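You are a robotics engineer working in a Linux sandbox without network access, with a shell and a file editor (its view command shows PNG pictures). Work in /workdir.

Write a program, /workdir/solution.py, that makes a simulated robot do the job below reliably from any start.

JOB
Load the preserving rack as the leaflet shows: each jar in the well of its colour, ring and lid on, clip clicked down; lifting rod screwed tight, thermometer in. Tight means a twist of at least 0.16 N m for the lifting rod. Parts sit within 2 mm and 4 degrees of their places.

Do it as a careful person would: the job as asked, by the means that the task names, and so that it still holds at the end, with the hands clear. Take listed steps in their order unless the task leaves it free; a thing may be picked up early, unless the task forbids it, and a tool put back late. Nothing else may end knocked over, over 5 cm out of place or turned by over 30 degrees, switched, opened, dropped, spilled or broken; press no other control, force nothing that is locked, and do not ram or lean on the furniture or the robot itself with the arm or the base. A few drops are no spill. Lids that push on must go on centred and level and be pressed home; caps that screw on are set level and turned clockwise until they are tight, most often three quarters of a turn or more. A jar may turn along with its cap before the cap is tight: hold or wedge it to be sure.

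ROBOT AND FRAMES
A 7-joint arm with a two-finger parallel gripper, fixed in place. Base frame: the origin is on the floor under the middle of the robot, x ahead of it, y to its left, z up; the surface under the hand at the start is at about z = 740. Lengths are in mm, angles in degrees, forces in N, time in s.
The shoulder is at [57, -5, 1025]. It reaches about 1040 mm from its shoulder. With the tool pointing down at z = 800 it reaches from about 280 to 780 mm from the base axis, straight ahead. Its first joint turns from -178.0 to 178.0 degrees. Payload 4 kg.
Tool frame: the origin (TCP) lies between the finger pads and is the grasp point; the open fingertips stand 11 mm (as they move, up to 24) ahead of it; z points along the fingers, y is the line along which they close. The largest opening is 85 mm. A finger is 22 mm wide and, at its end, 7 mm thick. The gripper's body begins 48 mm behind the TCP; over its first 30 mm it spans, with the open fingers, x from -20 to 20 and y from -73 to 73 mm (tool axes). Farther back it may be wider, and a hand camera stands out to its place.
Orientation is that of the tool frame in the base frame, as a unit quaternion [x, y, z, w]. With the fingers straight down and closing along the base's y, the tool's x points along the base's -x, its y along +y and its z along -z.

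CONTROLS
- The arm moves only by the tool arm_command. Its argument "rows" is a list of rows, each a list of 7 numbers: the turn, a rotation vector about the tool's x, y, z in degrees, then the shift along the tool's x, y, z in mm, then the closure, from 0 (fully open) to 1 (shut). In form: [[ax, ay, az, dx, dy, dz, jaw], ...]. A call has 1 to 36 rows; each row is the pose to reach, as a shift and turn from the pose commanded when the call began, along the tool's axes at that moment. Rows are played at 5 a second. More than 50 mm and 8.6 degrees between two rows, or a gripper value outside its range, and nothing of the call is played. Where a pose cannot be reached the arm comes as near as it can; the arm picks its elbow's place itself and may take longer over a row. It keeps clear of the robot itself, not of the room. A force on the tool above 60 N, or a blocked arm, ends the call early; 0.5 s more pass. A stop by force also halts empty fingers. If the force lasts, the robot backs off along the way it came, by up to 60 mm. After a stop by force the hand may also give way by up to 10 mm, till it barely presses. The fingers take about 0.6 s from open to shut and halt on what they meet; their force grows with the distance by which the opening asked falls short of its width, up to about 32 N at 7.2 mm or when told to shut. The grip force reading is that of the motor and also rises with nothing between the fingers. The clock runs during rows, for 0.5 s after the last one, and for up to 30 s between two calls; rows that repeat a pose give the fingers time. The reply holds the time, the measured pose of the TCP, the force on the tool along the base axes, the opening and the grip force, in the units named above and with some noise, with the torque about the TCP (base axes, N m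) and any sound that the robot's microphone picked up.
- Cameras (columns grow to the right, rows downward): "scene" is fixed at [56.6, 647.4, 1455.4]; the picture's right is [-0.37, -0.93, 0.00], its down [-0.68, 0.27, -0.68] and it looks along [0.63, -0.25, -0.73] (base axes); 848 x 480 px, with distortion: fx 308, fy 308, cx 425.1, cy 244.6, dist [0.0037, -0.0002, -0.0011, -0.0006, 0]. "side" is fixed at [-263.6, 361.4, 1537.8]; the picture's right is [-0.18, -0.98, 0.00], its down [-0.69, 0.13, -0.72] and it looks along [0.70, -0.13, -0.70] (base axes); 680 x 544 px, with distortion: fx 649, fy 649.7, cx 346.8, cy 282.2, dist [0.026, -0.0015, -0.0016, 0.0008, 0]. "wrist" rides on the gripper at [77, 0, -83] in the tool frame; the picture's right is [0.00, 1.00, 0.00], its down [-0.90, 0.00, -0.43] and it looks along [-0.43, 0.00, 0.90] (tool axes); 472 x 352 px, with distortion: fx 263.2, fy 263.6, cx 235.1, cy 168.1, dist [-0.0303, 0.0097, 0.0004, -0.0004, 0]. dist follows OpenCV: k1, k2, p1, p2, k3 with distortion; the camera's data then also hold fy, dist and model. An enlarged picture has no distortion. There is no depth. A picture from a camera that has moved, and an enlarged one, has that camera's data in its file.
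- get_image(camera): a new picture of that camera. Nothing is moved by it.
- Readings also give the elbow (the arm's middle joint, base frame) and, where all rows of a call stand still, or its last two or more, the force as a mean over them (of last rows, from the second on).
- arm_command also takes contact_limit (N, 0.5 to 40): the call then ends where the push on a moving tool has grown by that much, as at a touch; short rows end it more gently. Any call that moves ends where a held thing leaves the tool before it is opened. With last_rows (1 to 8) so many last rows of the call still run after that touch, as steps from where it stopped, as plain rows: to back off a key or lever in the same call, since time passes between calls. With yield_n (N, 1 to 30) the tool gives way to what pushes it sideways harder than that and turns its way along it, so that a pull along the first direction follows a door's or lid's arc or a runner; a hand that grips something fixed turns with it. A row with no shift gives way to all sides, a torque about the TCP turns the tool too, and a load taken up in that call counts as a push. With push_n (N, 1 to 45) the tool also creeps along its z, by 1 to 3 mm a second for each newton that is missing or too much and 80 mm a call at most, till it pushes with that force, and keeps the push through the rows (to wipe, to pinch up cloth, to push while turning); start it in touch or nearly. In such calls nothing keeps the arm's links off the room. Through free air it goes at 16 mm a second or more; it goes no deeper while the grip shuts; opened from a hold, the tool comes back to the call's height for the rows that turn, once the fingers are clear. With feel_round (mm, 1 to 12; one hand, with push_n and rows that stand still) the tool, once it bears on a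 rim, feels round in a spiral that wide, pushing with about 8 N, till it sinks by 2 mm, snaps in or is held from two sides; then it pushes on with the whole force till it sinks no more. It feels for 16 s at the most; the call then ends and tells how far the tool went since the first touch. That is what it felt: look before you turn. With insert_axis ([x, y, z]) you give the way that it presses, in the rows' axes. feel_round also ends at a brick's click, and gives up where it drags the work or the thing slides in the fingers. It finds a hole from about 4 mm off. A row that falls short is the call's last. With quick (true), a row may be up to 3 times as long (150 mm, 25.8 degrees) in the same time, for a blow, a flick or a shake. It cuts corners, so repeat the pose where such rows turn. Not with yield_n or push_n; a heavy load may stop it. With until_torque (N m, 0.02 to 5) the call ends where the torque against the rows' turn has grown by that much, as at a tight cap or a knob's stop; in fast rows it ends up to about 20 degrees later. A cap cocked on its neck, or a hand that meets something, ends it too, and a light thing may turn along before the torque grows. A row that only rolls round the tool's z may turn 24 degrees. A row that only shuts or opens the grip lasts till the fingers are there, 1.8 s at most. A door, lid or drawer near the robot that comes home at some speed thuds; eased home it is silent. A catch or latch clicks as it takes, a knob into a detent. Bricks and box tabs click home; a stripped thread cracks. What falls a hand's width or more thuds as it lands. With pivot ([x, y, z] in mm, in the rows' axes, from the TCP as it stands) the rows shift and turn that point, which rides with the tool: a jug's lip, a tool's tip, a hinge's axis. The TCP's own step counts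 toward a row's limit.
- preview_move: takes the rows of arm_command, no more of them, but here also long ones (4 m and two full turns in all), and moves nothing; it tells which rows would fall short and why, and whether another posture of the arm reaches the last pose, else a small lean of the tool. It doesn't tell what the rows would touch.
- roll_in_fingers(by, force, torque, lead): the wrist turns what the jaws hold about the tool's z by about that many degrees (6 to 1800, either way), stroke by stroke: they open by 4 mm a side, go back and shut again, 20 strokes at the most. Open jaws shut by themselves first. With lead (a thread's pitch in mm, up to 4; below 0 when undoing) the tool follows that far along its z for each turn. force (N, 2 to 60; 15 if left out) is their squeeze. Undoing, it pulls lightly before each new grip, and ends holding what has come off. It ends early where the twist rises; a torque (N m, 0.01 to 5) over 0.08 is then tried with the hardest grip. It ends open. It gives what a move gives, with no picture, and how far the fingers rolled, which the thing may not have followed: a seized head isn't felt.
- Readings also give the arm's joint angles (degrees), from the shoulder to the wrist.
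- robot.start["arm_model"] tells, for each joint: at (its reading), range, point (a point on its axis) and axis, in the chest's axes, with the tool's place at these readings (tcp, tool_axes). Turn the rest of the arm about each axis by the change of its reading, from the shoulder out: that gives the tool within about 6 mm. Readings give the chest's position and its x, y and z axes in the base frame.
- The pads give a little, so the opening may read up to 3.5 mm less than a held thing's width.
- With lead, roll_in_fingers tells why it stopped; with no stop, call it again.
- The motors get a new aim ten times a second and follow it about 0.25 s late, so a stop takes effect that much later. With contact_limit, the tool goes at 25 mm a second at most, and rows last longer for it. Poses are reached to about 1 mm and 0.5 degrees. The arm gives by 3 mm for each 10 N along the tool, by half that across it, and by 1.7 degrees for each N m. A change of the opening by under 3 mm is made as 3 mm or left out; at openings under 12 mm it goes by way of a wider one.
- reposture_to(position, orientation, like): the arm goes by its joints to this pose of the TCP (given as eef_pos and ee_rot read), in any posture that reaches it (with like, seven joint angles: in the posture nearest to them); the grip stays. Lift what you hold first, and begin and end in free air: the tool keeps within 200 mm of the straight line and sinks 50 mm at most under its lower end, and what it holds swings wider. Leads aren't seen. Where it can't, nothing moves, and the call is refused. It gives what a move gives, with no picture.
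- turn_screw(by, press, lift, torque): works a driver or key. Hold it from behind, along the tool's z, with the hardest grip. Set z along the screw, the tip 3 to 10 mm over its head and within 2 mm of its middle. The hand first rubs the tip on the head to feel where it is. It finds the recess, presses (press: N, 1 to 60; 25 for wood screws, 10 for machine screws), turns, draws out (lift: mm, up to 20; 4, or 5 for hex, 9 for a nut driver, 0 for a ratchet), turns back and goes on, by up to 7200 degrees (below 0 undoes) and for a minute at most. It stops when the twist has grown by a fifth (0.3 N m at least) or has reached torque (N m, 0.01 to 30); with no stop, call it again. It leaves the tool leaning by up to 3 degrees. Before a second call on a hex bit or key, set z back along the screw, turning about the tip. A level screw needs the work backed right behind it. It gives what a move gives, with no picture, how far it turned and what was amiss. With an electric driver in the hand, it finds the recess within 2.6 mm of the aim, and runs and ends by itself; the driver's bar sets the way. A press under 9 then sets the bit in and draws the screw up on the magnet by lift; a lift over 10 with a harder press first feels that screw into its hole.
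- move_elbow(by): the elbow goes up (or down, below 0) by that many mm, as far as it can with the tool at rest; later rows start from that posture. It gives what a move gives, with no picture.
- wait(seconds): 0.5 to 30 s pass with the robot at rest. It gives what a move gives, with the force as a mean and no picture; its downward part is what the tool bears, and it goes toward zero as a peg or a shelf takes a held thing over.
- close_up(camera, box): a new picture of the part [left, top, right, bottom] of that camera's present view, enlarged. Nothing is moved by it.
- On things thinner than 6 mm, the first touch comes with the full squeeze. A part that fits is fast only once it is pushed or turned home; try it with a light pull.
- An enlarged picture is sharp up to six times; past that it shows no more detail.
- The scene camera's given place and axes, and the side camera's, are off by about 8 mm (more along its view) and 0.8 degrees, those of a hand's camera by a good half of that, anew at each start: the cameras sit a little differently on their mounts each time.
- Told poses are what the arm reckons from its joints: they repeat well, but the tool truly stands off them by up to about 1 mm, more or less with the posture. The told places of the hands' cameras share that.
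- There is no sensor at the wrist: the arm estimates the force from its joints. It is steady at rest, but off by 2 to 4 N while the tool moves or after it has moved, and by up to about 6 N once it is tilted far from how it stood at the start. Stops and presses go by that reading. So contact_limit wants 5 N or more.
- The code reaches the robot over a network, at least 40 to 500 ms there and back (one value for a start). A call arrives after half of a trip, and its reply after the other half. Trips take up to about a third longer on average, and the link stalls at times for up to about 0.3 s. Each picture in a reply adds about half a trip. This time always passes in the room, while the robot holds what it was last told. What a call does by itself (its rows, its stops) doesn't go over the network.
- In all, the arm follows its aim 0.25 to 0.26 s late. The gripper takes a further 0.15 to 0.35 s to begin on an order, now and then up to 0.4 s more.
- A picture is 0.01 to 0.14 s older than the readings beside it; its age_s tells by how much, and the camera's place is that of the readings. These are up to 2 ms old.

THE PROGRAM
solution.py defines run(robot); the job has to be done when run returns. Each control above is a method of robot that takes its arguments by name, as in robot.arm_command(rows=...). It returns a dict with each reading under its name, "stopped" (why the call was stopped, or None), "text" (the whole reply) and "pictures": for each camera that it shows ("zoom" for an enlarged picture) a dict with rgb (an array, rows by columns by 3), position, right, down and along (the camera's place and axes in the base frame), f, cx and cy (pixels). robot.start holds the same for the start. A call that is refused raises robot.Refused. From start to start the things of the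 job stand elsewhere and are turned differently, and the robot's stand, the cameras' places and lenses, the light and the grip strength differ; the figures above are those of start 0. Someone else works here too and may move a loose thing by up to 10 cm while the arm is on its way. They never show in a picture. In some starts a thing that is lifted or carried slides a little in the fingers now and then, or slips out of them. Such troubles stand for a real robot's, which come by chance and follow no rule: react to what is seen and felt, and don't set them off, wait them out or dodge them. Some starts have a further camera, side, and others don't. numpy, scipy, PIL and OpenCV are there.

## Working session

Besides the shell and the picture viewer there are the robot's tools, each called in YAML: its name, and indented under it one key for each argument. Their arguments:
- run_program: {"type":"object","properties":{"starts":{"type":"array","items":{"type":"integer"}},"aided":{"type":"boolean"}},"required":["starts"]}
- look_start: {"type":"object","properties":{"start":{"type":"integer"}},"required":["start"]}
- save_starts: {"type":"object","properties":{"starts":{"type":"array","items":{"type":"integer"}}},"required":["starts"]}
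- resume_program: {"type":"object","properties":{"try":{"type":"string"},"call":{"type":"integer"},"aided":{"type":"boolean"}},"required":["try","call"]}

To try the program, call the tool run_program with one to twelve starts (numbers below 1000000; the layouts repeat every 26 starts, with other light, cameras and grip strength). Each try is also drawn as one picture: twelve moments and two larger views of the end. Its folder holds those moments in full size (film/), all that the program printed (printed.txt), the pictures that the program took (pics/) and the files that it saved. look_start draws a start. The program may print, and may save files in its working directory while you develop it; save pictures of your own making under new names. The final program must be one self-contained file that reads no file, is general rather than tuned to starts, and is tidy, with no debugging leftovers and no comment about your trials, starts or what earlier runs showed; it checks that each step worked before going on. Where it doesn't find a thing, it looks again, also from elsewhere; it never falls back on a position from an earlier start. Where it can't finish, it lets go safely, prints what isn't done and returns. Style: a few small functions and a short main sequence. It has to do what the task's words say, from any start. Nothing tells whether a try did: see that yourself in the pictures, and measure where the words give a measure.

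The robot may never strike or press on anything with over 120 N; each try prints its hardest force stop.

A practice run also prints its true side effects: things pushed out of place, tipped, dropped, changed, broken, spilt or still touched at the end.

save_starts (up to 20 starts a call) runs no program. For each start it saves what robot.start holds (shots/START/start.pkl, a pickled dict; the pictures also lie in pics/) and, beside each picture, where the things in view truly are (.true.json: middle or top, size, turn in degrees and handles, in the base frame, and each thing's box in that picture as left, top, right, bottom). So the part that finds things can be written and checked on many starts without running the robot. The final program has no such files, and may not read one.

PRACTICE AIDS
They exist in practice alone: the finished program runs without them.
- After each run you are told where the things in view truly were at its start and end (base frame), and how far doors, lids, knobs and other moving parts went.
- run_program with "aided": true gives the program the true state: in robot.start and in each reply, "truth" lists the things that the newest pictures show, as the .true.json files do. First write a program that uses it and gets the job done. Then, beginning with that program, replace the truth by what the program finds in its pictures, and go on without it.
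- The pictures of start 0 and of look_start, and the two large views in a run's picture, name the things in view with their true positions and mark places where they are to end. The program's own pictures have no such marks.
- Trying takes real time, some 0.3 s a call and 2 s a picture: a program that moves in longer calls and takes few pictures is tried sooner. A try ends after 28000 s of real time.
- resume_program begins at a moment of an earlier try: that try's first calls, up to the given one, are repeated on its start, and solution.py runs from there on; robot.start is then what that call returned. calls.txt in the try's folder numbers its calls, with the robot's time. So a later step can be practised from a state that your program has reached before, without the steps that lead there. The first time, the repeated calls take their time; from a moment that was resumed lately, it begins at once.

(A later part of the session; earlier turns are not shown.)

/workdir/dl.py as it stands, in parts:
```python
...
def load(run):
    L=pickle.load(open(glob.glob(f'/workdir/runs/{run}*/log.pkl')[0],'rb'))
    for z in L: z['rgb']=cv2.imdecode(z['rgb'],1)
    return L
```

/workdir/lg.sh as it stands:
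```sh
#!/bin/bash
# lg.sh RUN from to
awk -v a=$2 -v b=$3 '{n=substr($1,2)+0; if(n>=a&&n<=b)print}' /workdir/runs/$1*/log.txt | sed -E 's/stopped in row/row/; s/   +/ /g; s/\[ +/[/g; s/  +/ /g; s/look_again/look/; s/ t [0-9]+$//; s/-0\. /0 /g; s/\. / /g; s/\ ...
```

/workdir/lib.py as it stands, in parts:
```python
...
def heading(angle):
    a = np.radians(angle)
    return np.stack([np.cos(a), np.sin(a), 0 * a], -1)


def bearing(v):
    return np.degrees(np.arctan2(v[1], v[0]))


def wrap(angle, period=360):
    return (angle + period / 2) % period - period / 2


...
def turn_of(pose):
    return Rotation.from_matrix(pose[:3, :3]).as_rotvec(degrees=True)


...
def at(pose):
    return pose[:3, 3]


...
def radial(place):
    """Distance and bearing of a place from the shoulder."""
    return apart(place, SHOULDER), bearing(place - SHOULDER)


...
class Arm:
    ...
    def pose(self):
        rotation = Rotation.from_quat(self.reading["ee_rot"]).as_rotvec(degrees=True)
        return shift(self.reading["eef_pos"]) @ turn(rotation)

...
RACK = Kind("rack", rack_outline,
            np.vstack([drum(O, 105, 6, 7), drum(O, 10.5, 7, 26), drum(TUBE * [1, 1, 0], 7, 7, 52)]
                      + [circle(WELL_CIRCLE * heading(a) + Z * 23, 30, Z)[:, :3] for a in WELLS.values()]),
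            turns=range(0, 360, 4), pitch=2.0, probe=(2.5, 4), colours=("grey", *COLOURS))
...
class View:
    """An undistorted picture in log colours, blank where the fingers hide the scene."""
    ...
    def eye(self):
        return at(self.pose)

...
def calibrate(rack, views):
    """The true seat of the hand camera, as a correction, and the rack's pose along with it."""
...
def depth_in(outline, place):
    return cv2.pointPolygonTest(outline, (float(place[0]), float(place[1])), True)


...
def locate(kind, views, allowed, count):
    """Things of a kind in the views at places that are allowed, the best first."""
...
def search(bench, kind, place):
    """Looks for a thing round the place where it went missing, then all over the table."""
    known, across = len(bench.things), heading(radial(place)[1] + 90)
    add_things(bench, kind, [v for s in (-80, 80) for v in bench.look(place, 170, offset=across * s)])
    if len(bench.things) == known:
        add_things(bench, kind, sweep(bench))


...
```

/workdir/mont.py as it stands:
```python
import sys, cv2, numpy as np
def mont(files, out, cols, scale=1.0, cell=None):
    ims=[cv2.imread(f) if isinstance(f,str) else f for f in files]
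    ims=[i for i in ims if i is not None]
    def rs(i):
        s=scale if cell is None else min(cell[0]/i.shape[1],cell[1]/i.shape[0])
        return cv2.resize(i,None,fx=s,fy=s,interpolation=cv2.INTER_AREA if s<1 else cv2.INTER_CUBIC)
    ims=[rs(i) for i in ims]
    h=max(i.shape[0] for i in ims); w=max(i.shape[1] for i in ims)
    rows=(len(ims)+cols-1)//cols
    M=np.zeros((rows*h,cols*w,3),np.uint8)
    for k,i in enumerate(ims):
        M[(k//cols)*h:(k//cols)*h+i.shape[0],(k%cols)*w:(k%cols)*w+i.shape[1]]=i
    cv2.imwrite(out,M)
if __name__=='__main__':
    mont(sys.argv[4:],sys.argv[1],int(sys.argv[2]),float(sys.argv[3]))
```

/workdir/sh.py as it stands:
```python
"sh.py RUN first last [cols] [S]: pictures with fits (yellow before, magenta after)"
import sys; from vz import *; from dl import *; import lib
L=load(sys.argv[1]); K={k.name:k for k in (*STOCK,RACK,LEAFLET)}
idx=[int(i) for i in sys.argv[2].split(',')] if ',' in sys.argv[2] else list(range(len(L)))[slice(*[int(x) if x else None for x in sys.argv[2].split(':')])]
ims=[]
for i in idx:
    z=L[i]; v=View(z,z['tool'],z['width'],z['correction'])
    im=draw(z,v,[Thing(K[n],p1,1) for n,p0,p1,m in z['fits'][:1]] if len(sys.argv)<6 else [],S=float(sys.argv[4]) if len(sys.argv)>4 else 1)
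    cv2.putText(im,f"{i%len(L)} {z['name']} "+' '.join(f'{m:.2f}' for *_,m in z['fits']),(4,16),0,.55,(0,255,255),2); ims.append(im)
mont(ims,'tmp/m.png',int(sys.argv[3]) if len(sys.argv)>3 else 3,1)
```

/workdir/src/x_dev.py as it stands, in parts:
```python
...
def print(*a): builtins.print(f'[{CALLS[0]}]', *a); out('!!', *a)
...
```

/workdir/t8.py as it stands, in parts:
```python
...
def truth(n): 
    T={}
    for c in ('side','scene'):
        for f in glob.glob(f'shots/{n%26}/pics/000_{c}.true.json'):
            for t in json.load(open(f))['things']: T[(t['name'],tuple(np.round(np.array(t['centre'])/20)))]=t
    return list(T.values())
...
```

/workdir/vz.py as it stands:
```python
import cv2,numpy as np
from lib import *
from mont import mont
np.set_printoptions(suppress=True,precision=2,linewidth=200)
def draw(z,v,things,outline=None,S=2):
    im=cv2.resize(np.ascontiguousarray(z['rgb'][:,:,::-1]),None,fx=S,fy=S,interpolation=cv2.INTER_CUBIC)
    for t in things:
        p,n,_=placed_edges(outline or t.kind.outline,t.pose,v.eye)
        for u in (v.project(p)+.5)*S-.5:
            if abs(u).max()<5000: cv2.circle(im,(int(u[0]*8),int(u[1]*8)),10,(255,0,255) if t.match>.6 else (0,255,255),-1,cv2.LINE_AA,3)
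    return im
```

```bash
cd /workdir && cat > t10.py <<'P'
from vz import *; from dl import *; import lib
L=load('025_start6'); S=pickle.load(open('runs/025_start6/states.pkl','rb'))[0]
for a,b,c in((5,20,27),(32,48,55)):
    V=[View(z,z['tool'],z['width'],np.eye(4)) for z in L]
    rack=locate(RACK,V[a:b],lambda p:depth_in(S['table'],p)>80,1)[0]; print(rack.match,at(rack.pose),bearing(rack.pose[:3,0]))
    corr,m=calibrate(rack,V[b:c]); print(at(corr),turn_of(corr),m.match,m.place,bearing(m.pose[:3,0]))
    if a==5: mont([draw(z,v,[m],S=1) for z,v in zip(L[b:c],V[b:c])],'tmp/m.png',4,.7)
P
python t10.py
```

```text
0.4711212037824618 [599.31 324.   740.  ] 45.16695743544207
[ 6.92  2.78 -4.34] [ 0.04 -0.06 -0.02] 0.6957417582417582 [600.8  318.34 740.  ] 45.02832557257271
0.4842692747328832 [599.34 324.16 740.  ] 45.18179757698279
[ 7.19  3.28 -4.24] [ 0.14 -0.13  0.03] 0.704088704088704 [600.94 317.99 740.  ] 44.90436216791933
```

View /workdir/tmp/m.png

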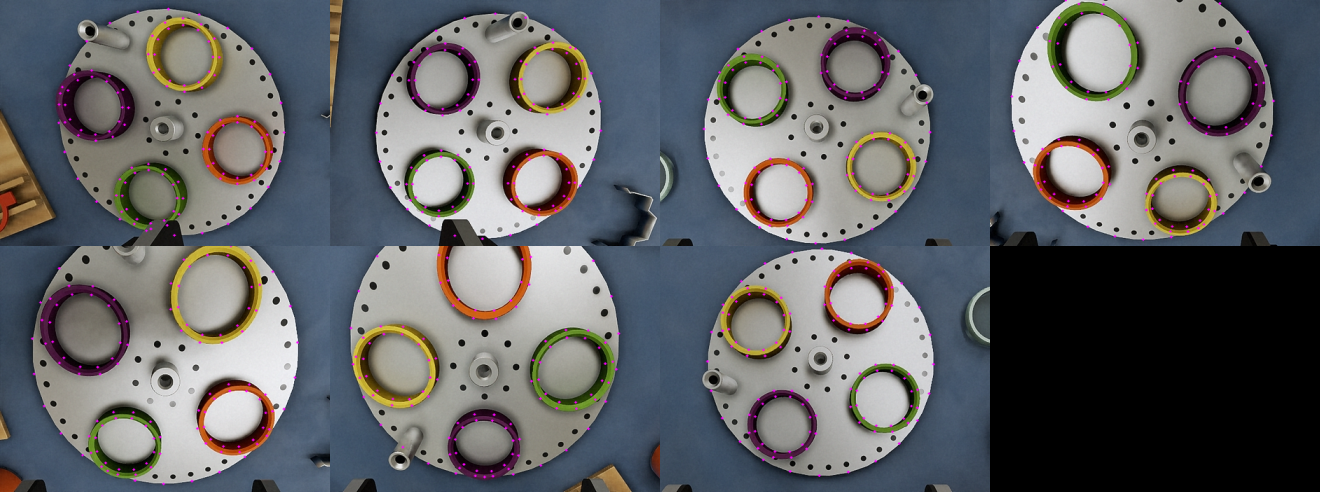

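```bash
cd /workdir && cat > t11.py <<'P'
from t8 import *
for n in range(26):
    T=truth(n); rings=[t for t in T if 'ring' in t['name'].split() and 'sealing' in t['name']]
    s=f'{n}'
    for t in rings:
        d=heading(t['yaw']-90); c=np.array(t['centre'])-5*d
        s+=f" | r {radial(c)[0]:.0f} dir {wrap(t['yaw']-90-radial(c)[1]):.0f} +160: {radial(c+d*160)[0]:.0f}"
    print(s, set(round(t['centre'][2]) for t in rings))
print(sorted(set(t['name'] for n in range(26) for t in truth(n))))
P
python t11.py
```

```text
0 | r 590 dir -105 +160: 571 | r 573 dir -96 +160: 580 | r 674 dir -103 +160: 657 | r 659 dir -95 +160: 665 {756}
1 | r 621 dir -113 +160: 577 | r 590 dir -105 +160: 571 | r 700 dir -110 +160: 662 | r 674 dir -103 +160: 657 {756}
2 | r 593 dir -126 +160: 514 | r 541 dir -118 +160: 485 | r 664 dir -122 +160: 595 | r 618 dir -115 +160: 570 {756}
3 | r 616 dir -97 +160: 617 | r 611 dir -88 +160: 637 | r 701 dir -96 +160: 702 | r 697 dir -88 +160: 720 {756}
4 | r 588 dir -102 +160: 575 | r 575 dir -93 +160: 588 | r 672 dir -101 +160: 661 | r 661 dir -93 +160: 673 {756}
5 | r 568 dir -101 +160: 560 | r 559 dir -92 +160: 577 | r 653 dir -100 +160: 645 | r 645 dir -91 +160: 661 {756}
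6 | r 648 dir -108 +160: 618 | r 625 dir -100 +160: 618 | r 731 dir -106 +160: 704 | r 710 dir -99 +160: 704 {756}
7 | r 586 dir -121 +160: 523 | r 544 dir -112 +160: 506 | r 661 dir -117 +160: 605 | r 625 dir -109 +160: 592 {756}
8 | r 615 dir -105 +160: 593 | r 597 dir -97 +160: 600 | r 698 dir -104 +160: 678 | r 683 dir -96 +160: 685 {756}
9 | r 506 dir -105 +160: 489 | r 489 dir -95 +160: 503 | r 589 dir -103 +160: 575 | r 575 dir -94 +160: 587 {756}
10 | r 572 dir -137 +160: 467 | r 506 dir -130 +160: 421 | r 634 dir -132 +160: 540 | r 575 dir -125 +160: 501 {756}
11 | r 612 dir -118 +160: 555 | r 573 dir -110 +160: 540 | r 688 dir -115 +160: 638 | r 654 dir -107 +160: 626 {756}
12 | r 556 dir -107 +160: 533 | r 537 dir -97 +160: 541 | r 639 dir -105 +160: 618 | r 623 dir -96 +160: 626 {756}
13 | r 651 dir -123 +160: 579 | r 604 dir -116 +160: 553 | r 725 dir -119 +160: 661 | r 682 dir -113 +160: 638 {756}
14 | r 637 dir -109 +160: 606 | r 613 dir -100 +160: 606 | r 720 dir -106 +160: 692 | r 698 dir -99 +160: 692 {756}
15 | r 655 dir -113 +160: 609 | r 624 dir -105 +160: 601 | r 735 dir -111 +160: 694 | r 707 dir -104 +160: 687 {756}
16 | r 626 dir -114 +160: 578 | r 593 dir -106 +160: 570 | r 705 dir -111 +160: 663 | r 676 dir -104 +160: 656 {756}
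17 | r 483 dir -102 +160: 475 | r 472 dir -91 +160: 496 | r 567 dir -101 +160: 561 | r 558 dir -91 +160: 578 {756}
18 | r 582 dir -98 +160: 582 | r 577 dir -88 +160: 603 | r 667 dir -97 +160: 668 | r 663 dir -89 +160: 686 {756}
19 | r 665 dir -142 +160: 547 | r 592 dir -137 +160: 488 | r 720 dir -137 +160: 612 | r 653 dir -131 +160: 561 {756}
20 | r 482 dir -97 +160: 490 | r 481 dir -85 +160: 519 | r 568 dir -96 +160: 574 | r 566 dir -86 +160: 599 {756}
21 | r 635 dir -125 +160: 559 | r 586 dir -117 +160: 532 | r 708 dir -121 +160: 640 | r 664 dir -114 +160: 617 {756}
22 | r 493 dir -101 +160: 488 | r 483 dir -90 +160: 509 | r 577 dir -99 +160: 573 | r 570 dir -90 +160: 592 {756}
23 | r 596 dir -122 +160: 529 | r 552 dir -114 +160: 510 | r 671 dir -118 +160: 612 | r 632 dir -111 +160: 595 {756}
24 | r 597 dir -115 +160: 548 | r 563 dir -106 +160: 540 | r 676 dir -112 +160: 633 | r 645 dir -104 +160: 625 {756}
25 | r 528 dir -121 +160: 467 | r 487 dir -111 +160: 455 | r 604 dir -117 +160: 551 | r 568 dir -108 +160: 540 {756}
['glass jar lid', 'green baby food jar', 'orange baby food jar', 'preserving rack', 'preserving thermometer', 'purple baby food jar', 'rubber sealing ring', 'spring clip', 'yellow baby food jar']
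```

```bash
cd /workdir && grep -n "STEP 16" runs/025_start5/log.txt; ./lg.sh 025_start5 655 800 190; python sh.py 025_start5 -12: 4 0.7
```

```text
263:[672] STEP 16 seat_rod
[658] width 16.0
[661] regauge #109 clip m 0.21 d [7.5 0 -10.7] [0.1 3.2 0 ] [567.6 278 874.9] yaw 135.4 tilt 3.4 
[664] arm_ [562.4, 283.9, 846.8] F [-0.8, -0.5, 1.8] w 16.0 row 2: TOUCH 
[664] lower [577 30 845 1 0 -74] err [0.5 -0.3 1.4] [0.2 0.2 0.1]
[668] arm_ [562.3, 283.5, 845.2] F [-3.4, -4.4, 19.7] w 16.0 heard: snap 
[672] STEP 16 seat_rod
[672] take lifting rod polar [628 19 768 -38 4 -97] open 47 cost 0.7
[675] look #111 lifting rod m 0.91 d [0 -0.3 0 ] [0 0 -0.2] [656.3 195.3 756.1] yaw 102.1 tilt 84.3 
[675] look #111 lifting rod m 0.91 d [0 0.1 -0.2] [0 0.1 0.1] [656.1 195.3 755.9] yaw 102.1 tilt 84.5 
[680] width 32.0
[683] regauge #112 lifting rod m 0.73 d [2.6 -0.3 0 ] [0 -0.7 0 ] [496.2 281.7 908.9] yaw 105.0 tilt 0.6 
[686] lower [516 32 901 43 -13 -107] err [0.7 -1.3 -2.9] [0.2 0.1 0 ]
[695] roll [495.0, 282.9, 895.5] F [0.3, -0.1, -0.1] w 47.4 fingers rolled: 720.0 | strokes: 5 [54.8, 40.1, 38.2, 84.7, -26.3, 64.9, -158.6]
[696] roll [494.9, 282.7, 894.1] F [0.3, 0.3, 1.5] w 47.4 fingers rolled: 720.0 | strokes: 5 [54.4, 39.4, 37.1, 86.0, -25.8, 63.0, -158.3]
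[697] roll [495.2, 283.2, 892.7] F [-0.1, 0.0, 0.4] w 47.4 the twist at the wrist rose to the torque asked for fingers rolled: 685.0 | strokes: 6 [45.8, 36.8, 22.1, 86.1, -15.9, 59.5, -103.1
[699] STEP 17 seat_thermometer
[699] take thermometer polar [856 5 770 -1 -31 90] open 18 cost 1.6
[702] look #114 thermometer m 0.58 d [0.1 0.4 0 ] [0 0 -0.1] [922.4 47.8 760.5] yaw -90.6 tilt 79.3 TRUE [922.0, 98.0, 752.0] yaw 2.0 tilt 80 z [718.0, 786.0]
[702] look #114 thermometer m 0.67 d [0 -0.2 0.2] [0 0.9 0.6] [922.2 47.8 760.7] yaw -90.0 tilt 80.2 
[707] width 5.8
[711] regauge #115 thermometer m 0.27 d [0.5 -0.4 -0.6] [0.1 -3 -0.3] [665.1 -7.2 809.3] yaw 20.6 tilt 77.2 TRUE [664.0, -57.0, 798.0] yaw 176.0 tilt 80 z [762.0, 834.0]
[714] arm_ [665.3, -36.4, 773.9] F [-0.6, -0.1, 1.8] w 5.8 row 1: TOUCH 
[714] lower [606 -3 774 -1 2 -87] err [0.1 -0.3 0.4] [-0.2 0.3 -0.2]
[716] take thermometer polar [605 0 768 -45 1 -91] open 58 cost 0.0
[719] look #116 thermometer m 0.88 d [0.7 -3.1 0 ] [0 0 -1] [668 -6.7 760.6] yaw 15.0 tilt 80.0 TRUE [666.0, -57.0, 752.0] yaw 176.0 tilt 80 z [718.0, 786.0]
[724] width 41.3
[727] regauge #117 thermometer m 0.08 d [2.7 0.4 2.9] [-0.6 -2.1 0.5] [557.6 344.7 914.8] yaw 105.1 tilt 2.0 TRUE [557.0, 345.0, 868.0] yaw -147.0 tilt 0 z [811.0, 925.0]
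[730] arm_ [560.9, 341.9, 862.7] F [1.2, 0.1, -0.5] w 41.3 row 3: TOUCH 
[730] lower [607 34 863 34 7 -79] err [-0.2 -0.2 0 ] [0.1 0 -0.2]
[733] real 756.8424048423767
```

View /workdir/tmp/m.png

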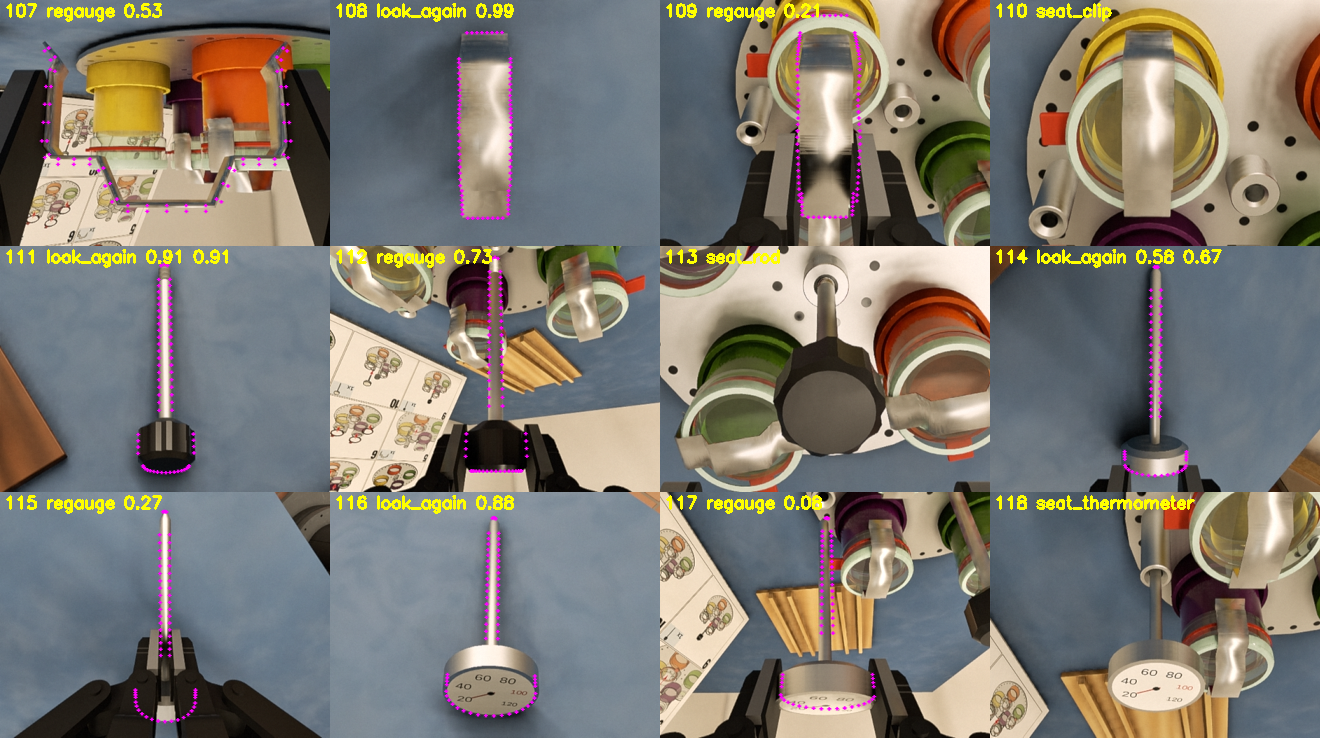

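```bash
cd /workdir && python - <<'P'
import pickle
s=pickle.load(open('shots/0/start.pkl','rb')); m=s['arm_model']
print([j['range'] for j in m['joints']] if isinstance(m,dict) and 'joints' in m else m)
P
grep -h -B6 -A3 "joint 4" runs/025_start6/log.txt | head -24 | cut -c1-230
python - <<'P'
import re,glob,collections,numpy as np
D=collections.defaultdict(list)
for f in glob.glob('/workdir/runs/025*/log.txt'):
    prev=None
    for l in open(f):
        m=re.search(r'(look_again|regauge) #(\d+) (.*?) m ([\d.]+) d \[(.*?)\] \[(.*?)\] \[(.*?)\]',l)
        if m and (m[2]!=prev):
            prev=m[2]; z=float(m[7].split()[2]); D[m[1],m[3],'high' if z>785 else 'low'].append(float(m[4]))
for k,v in sorted(D.items()): print(k,len(v),np.sort(v)[:8])
P
```

```text
{'at': [-31.42, 26.39, -62.5, 88.74, 23.67, 79.3, 146.89], 'range': [[-175.0, 175.0], [-126.0, 126.0], [-175.0, 175.0], [2.0, 145.0], [-175.0, 175.0], [-117.0, 117.0], [-175.0, 175.0]], 'point': [[60.0, 0.0, -128.4], [57.2, -4.6, 0.0], [133.7, -58.8, 188.5], [210.7, -102.4, 379.4], [379.5, 14.5, 343.3], [466.7, 71.5, 323.6], [466.6, 71.6, 156.2]], 'axis': [[0.0, 0.0, 1.0], [0.5213, 0.8534, 0.0], [-0.3793, 0.2317, -0.8958], [-0.4374, 0.8083, 0.3942], [-0.8235, -0.5361, 0.1855], [-0.5456, 0.838, -0.0003], [-0.0003, 0.0002, 1.0]], 'slides': [False, False, False, False, False, False, False], 'tcp': [466.7, 71.6, 14.1], 'tool_axes': [[-1.0, 0.0007, -0.0003], [0.0007, 1.0, -0.0002], [0.0003, -0.0002, -1.0]]}
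[411]   look_again #92 ring m 0.72 d [ 0.2 -0.1  0. ] [ 0.   0.  -0.3] [484.7 604.6 755. ] yaw -53.8 tilt 0.0 TRUE [488.0, 600.0, 756.0] yaw 36.0 tilt 0 z [755.0, 757.0]
[411]   look_again #92 ring m 0.82 d [-0.1  0.1  0. ] [ 0.   0.  -0.1] [484.7 604.7 755. ] yaw -53.9 tilt 0.0 
[416]   width 8.3
[420] take ring polar [703.  56. 772.   4.   2. -19.] open 19 cost 3.0 t 315
[423]   look_again #93 ring m 0.00 d [-0.2  0.5  0. ] [0. 0. 0.] [485.1 604.6 755. ] yaw -143.5 tilt 0.0 TRUE [488.0, 601.0, 756.0] yaw 34.0 tilt 0 z [755.0, 757.0]
[423] !! seat_ring: the ring is not where it was
[424]    arm_ [459.4, 579.4, 893.6] F [0.7, -0.2, -0.2] w 18.4  out of reach, approached as far as the arm can: row 6 (row 6: joint 4 at its end (1 is at the shoulder); short by 6.0 mm and 0.0 degrees) 
[425]    repo [315.5, 370.4, 1030.2] F [-0.2, 1.7, 0.5] w 18.4   [54.7, 20.2, -0.6, 84.5, 0.1, 75.2, 0.2]
[431]   found ring [('[484.5 605.4 755. ] yaw -55.4 tilt 0.0', np.float64(0.93))]
[431] take ring polar [726.  52. 779.  -1.  -3.  73.] open 19 cost 1.5 t 320
--
[512]   lower [ 693.   17.  768.   -0.   -0. -125.] err [ 0.3 -0.1  1.1] [0.2 0.3 0.2]
[514] take lid polar [714.   3. 763.   0.   0.  -3.] open 70 cost 0.0 t 387
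[517]   look_again #108 lid m 0.92 d [-0.1 -0.5  0. ] [0. 0. 0.] [773.3  32.5 740. ] yaw 0.0 tilt 0.0 TRUE [774.0, 33.0, 746.0] yaw -39.0 tilt 0 z [740.0, 752.0]
[517]   look_again #108 lid m 0.93 d [0.  0.2 0. ] [0. 0. 0.] [773.3  32.7 740. ] yaw 0.0 tilt 0.0 
[522]   width 53.6
[525]   regauge #109 lid m 0.63 d [-6.4 -0.2  3.8] [0.2 7.5 0. ] [664.9 316.2 845.8] yaw 29.6 tilt 7.6 TRUE [670.0, 319.0, 856.0] yaw -9.0 tilt 0 z [850.0, 862.0]
[526]    arm_ [673.8, 321.6, 853.9] F [0.5, 0.8, 0.9] w 53.6  out of reach, approached as far as the arm can: row 3 (row 3: joint 4 at its end (1 is at the shoulder); short by 5.0 mm and 2.0 degrees) 
[527]    arm_ [673.4, 321.3, 849.0] F [-0.6, -0.4, 0.5] w 53.6  out of reach, approached as far as the arm can: row 1 (row 1: joint 4 at its end (1 is at the shoulder); short by 11.0 mm and 1.0 degrees) 
[528]    arm_ [673.3, 321.5, 836.6] F [-0.1, -1.2, -0.1] w 53.6  out of reach, approached as far as the arm can: row 2 (row 2: joint 4 at its end (1 is at the shoulder); short by 12.0 mm and 1.0 degrees) 
[528]   lower [696.  28. 831.  -0.   7.   3.] err [-2.8 -1.3  5.7] [ 0.3  1.  -0. ]
[528] !! seat_lid: the lid does not go on
[529]    arm_ [671.5, 320.7, 854.1] F [0.9, -0.8, 0.0] w 53.6  out of reach, approached as far as the arm can: row 3 (row 3: joint 4 at its end (1 is at the shoulder); short by 9.0 mm and 0.0 degrees) 
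[529] !! seat_lid: no way to bring the lid to its place
('look_again', 'clip', 'low') 14 [0.67 0.8  0.82 0.83 0.85 0.88 0.89 0.9 ]
('look_again', 'green jar', 'low') 5 [0.64 0.64 0.69 0.72 0.72]
('look_again', 'lid', 'high') 9 [0.68 0.69 0.69 0.75 0.76 0.77 0.77 0.78]
('look_again', 'lid', 'low') 19 [0.83 0.83 0.83 0.83 0.84 0.84 0.88 0.89]
('look_again', 'lifting rod', 'low') 2 [0.82 0.91]
('look_again', 'orange jar', 'low') 5 [0.74 0.86 0.88 0.89 0.94]
('look_again', 'purple jar', 'low') 5 [0.55 0.56 0.57 0.6  0.65]
('look_again', 'ring', 'high') 12 [0.89 0.9  0.91 0.92 0.92 0.94 0.97 0.98]
('look_again', 'ring', 'low') 43 [0.   0.   0.   0.72 0.72 0.73 0.73 0.74]
('look_again', 'thermometer', 'low') 2 [0.58 0.88]
('look_again', 'yellow jar', 'low') 5 [0.78 0.79 0.8  0.85 0.87]
('regauge', 'clip', 'high') 14 [0.21 0.22 0.24 0.37 0.49 0.53 0.57 0.58]
('regauge', 'green jar', 'high') 5 [0.6  0.68 0.68 0.71 0.74]
('regauge', 'lid', 'high') 20 [0.51 0.63 0.64 0.65 0.66 0.67 0.68 0.69]
('regauge', 'lid', 'low') 7 [0.67 0.7  0.71 0.75 0.76 0.78 0.79]
('regauge', 'lifting rod', 'high') 2 [0.73 0.8 ]
('regauge', 'orange jar', 'high') 5 [0.61 0.77 0.82 0.91 0.93]
('regauge', 'purple jar', 'high') 5 [0.39 0.45 0.51 0.52 0.56]
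('regauge', 'ring', 'high') 12 [0.72 0.73 0.74 0.74 0.74 0.75 0.75 0.75]
('regauge', 'ring', 'low') 1 [0.09]
('regauge', 'thermometer', 'high') 2 [0.08 0.27]
('regauge', 'yellow jar', 'high') 5 [0.53 0.54 0.7  0.72 0.81]
```

```bash
cd /workdir && ls runs/025_start5; cat runs/025_start5/printed.txt | tail -20 | cut -c1-300; grep -A14 "STEP 16" runs/023_start12/log.txt runs/022_start12/log.txt runs/021_start12/log.txt | cut -d- -f2- | cut -c1-220 | head -50; sed -n '683,700p' runs/025_start5/calls.txt | cut -c1-200
```

```text
calls.txt
film
film.png
log.pkl
log.txt
pics
printed.txt
solution.py
state.pkl
states.pkl
[257] seat_ring: the ring did not come up
[390] seat_lid: the lid does not go on
[414] seat_lid: the lid does not go on
[438] seat_lid: the lid does not go on
[462] seat_lid: the lid does not go on
runs/022_start12/log.txt:[505] STEP 16 seat_rod
[505] take lifting rod polar [644.  11. 772.  -0.  -0.   7.] open 20 cost 0.0 t 274
[508]   look_again #36 lifting rod m 0.93 d [ 0.2 -0.1 -0. ] [-0.  -1.1  0.2] [721.8 127.  756.4] yaw 17.8 tilt 83.0 
[513]   width 8.0
[516]   regauge #37 lifting rod m 0.56 d [ 0.2 -0.3  0.7] [ 0.  -0.8 -0.3] [652.3 123.3 800.8] yaw 101.7 tilt 85.2 
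[519]    arm_ [654.7, 91.9, 769.7] F [2.1, -0.8, 1.1] w 8.0 stopped in row 1: TOUCH  
[519]   lower [601.   9. 771.   1. -15.  91.] err [ 0.6 -0.5 -1.1] [-0.2 -0.1 -0.2]
[521] take lifting rod polar [606.  13. 767. -45.   1. -91.] open 47 cost 0.0 t 285
[524]   look_again #38 lifting rod m 0.96 d [1.5 6.7 0.6] [ 0.  -1.4  2.4] [646.  122.6 756.4] yaw 104.1 tilt 83.1 
[527]   look_again #39 lifting rod m 0.92 d [ 0.1 -0.   0.6] [ 0.  -0.1  0. ] [646.  122.7 757. ] yaw 104.1 tilt 83.0 
[527]   look_again #39 lifting rod m 0.93 d [ 0.5 -0.1  1.6] [-0.  -0.5 -0. ] [646.  123.3 758.6] yaw 104.1 tilt 82.5 
[532]   width 31.5
[535]   regauge #40 lifting rod m 0.30 d [3.9 0.5 1.9] [-0.9  2.4  0.8] [436.7 191.4 908.6] yaw 91.0 tilt 3.0 
[538]    arm_ [440.6, 180.1, 900.5] F [1.9, -2.5, -1.4] w 31.5 stopped in row 1: TOUCH  
[538]   lower [ 421.   26.  903.   39.   -7. -100.] err [ 0.9 -2.7 -2.6] [-0.3 -0.2 -0.2]
683 1036.4 s close_up
684 1037.5 s arm_command
685 1038.6 s arm_command
686 1039.7 s arm_command
687 1040.7 s arm_command
688 1043.1 s arm_command
689 1045.3 s arm_command
690 1045.5 s preview_move
691 1049.6 s arm_command
692 1049.8 s close_up
693 1051.3 s arm_command
694 1053.0 s arm_command
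695 1103.3 s roll_in_fingers
696 1163.0 s roll_in_fingers
697 1233.0 s roll_in_fingers
698 1234.5 s arm_command
699 1236.0 s arm_command
700 1236.9 s preview_move
```

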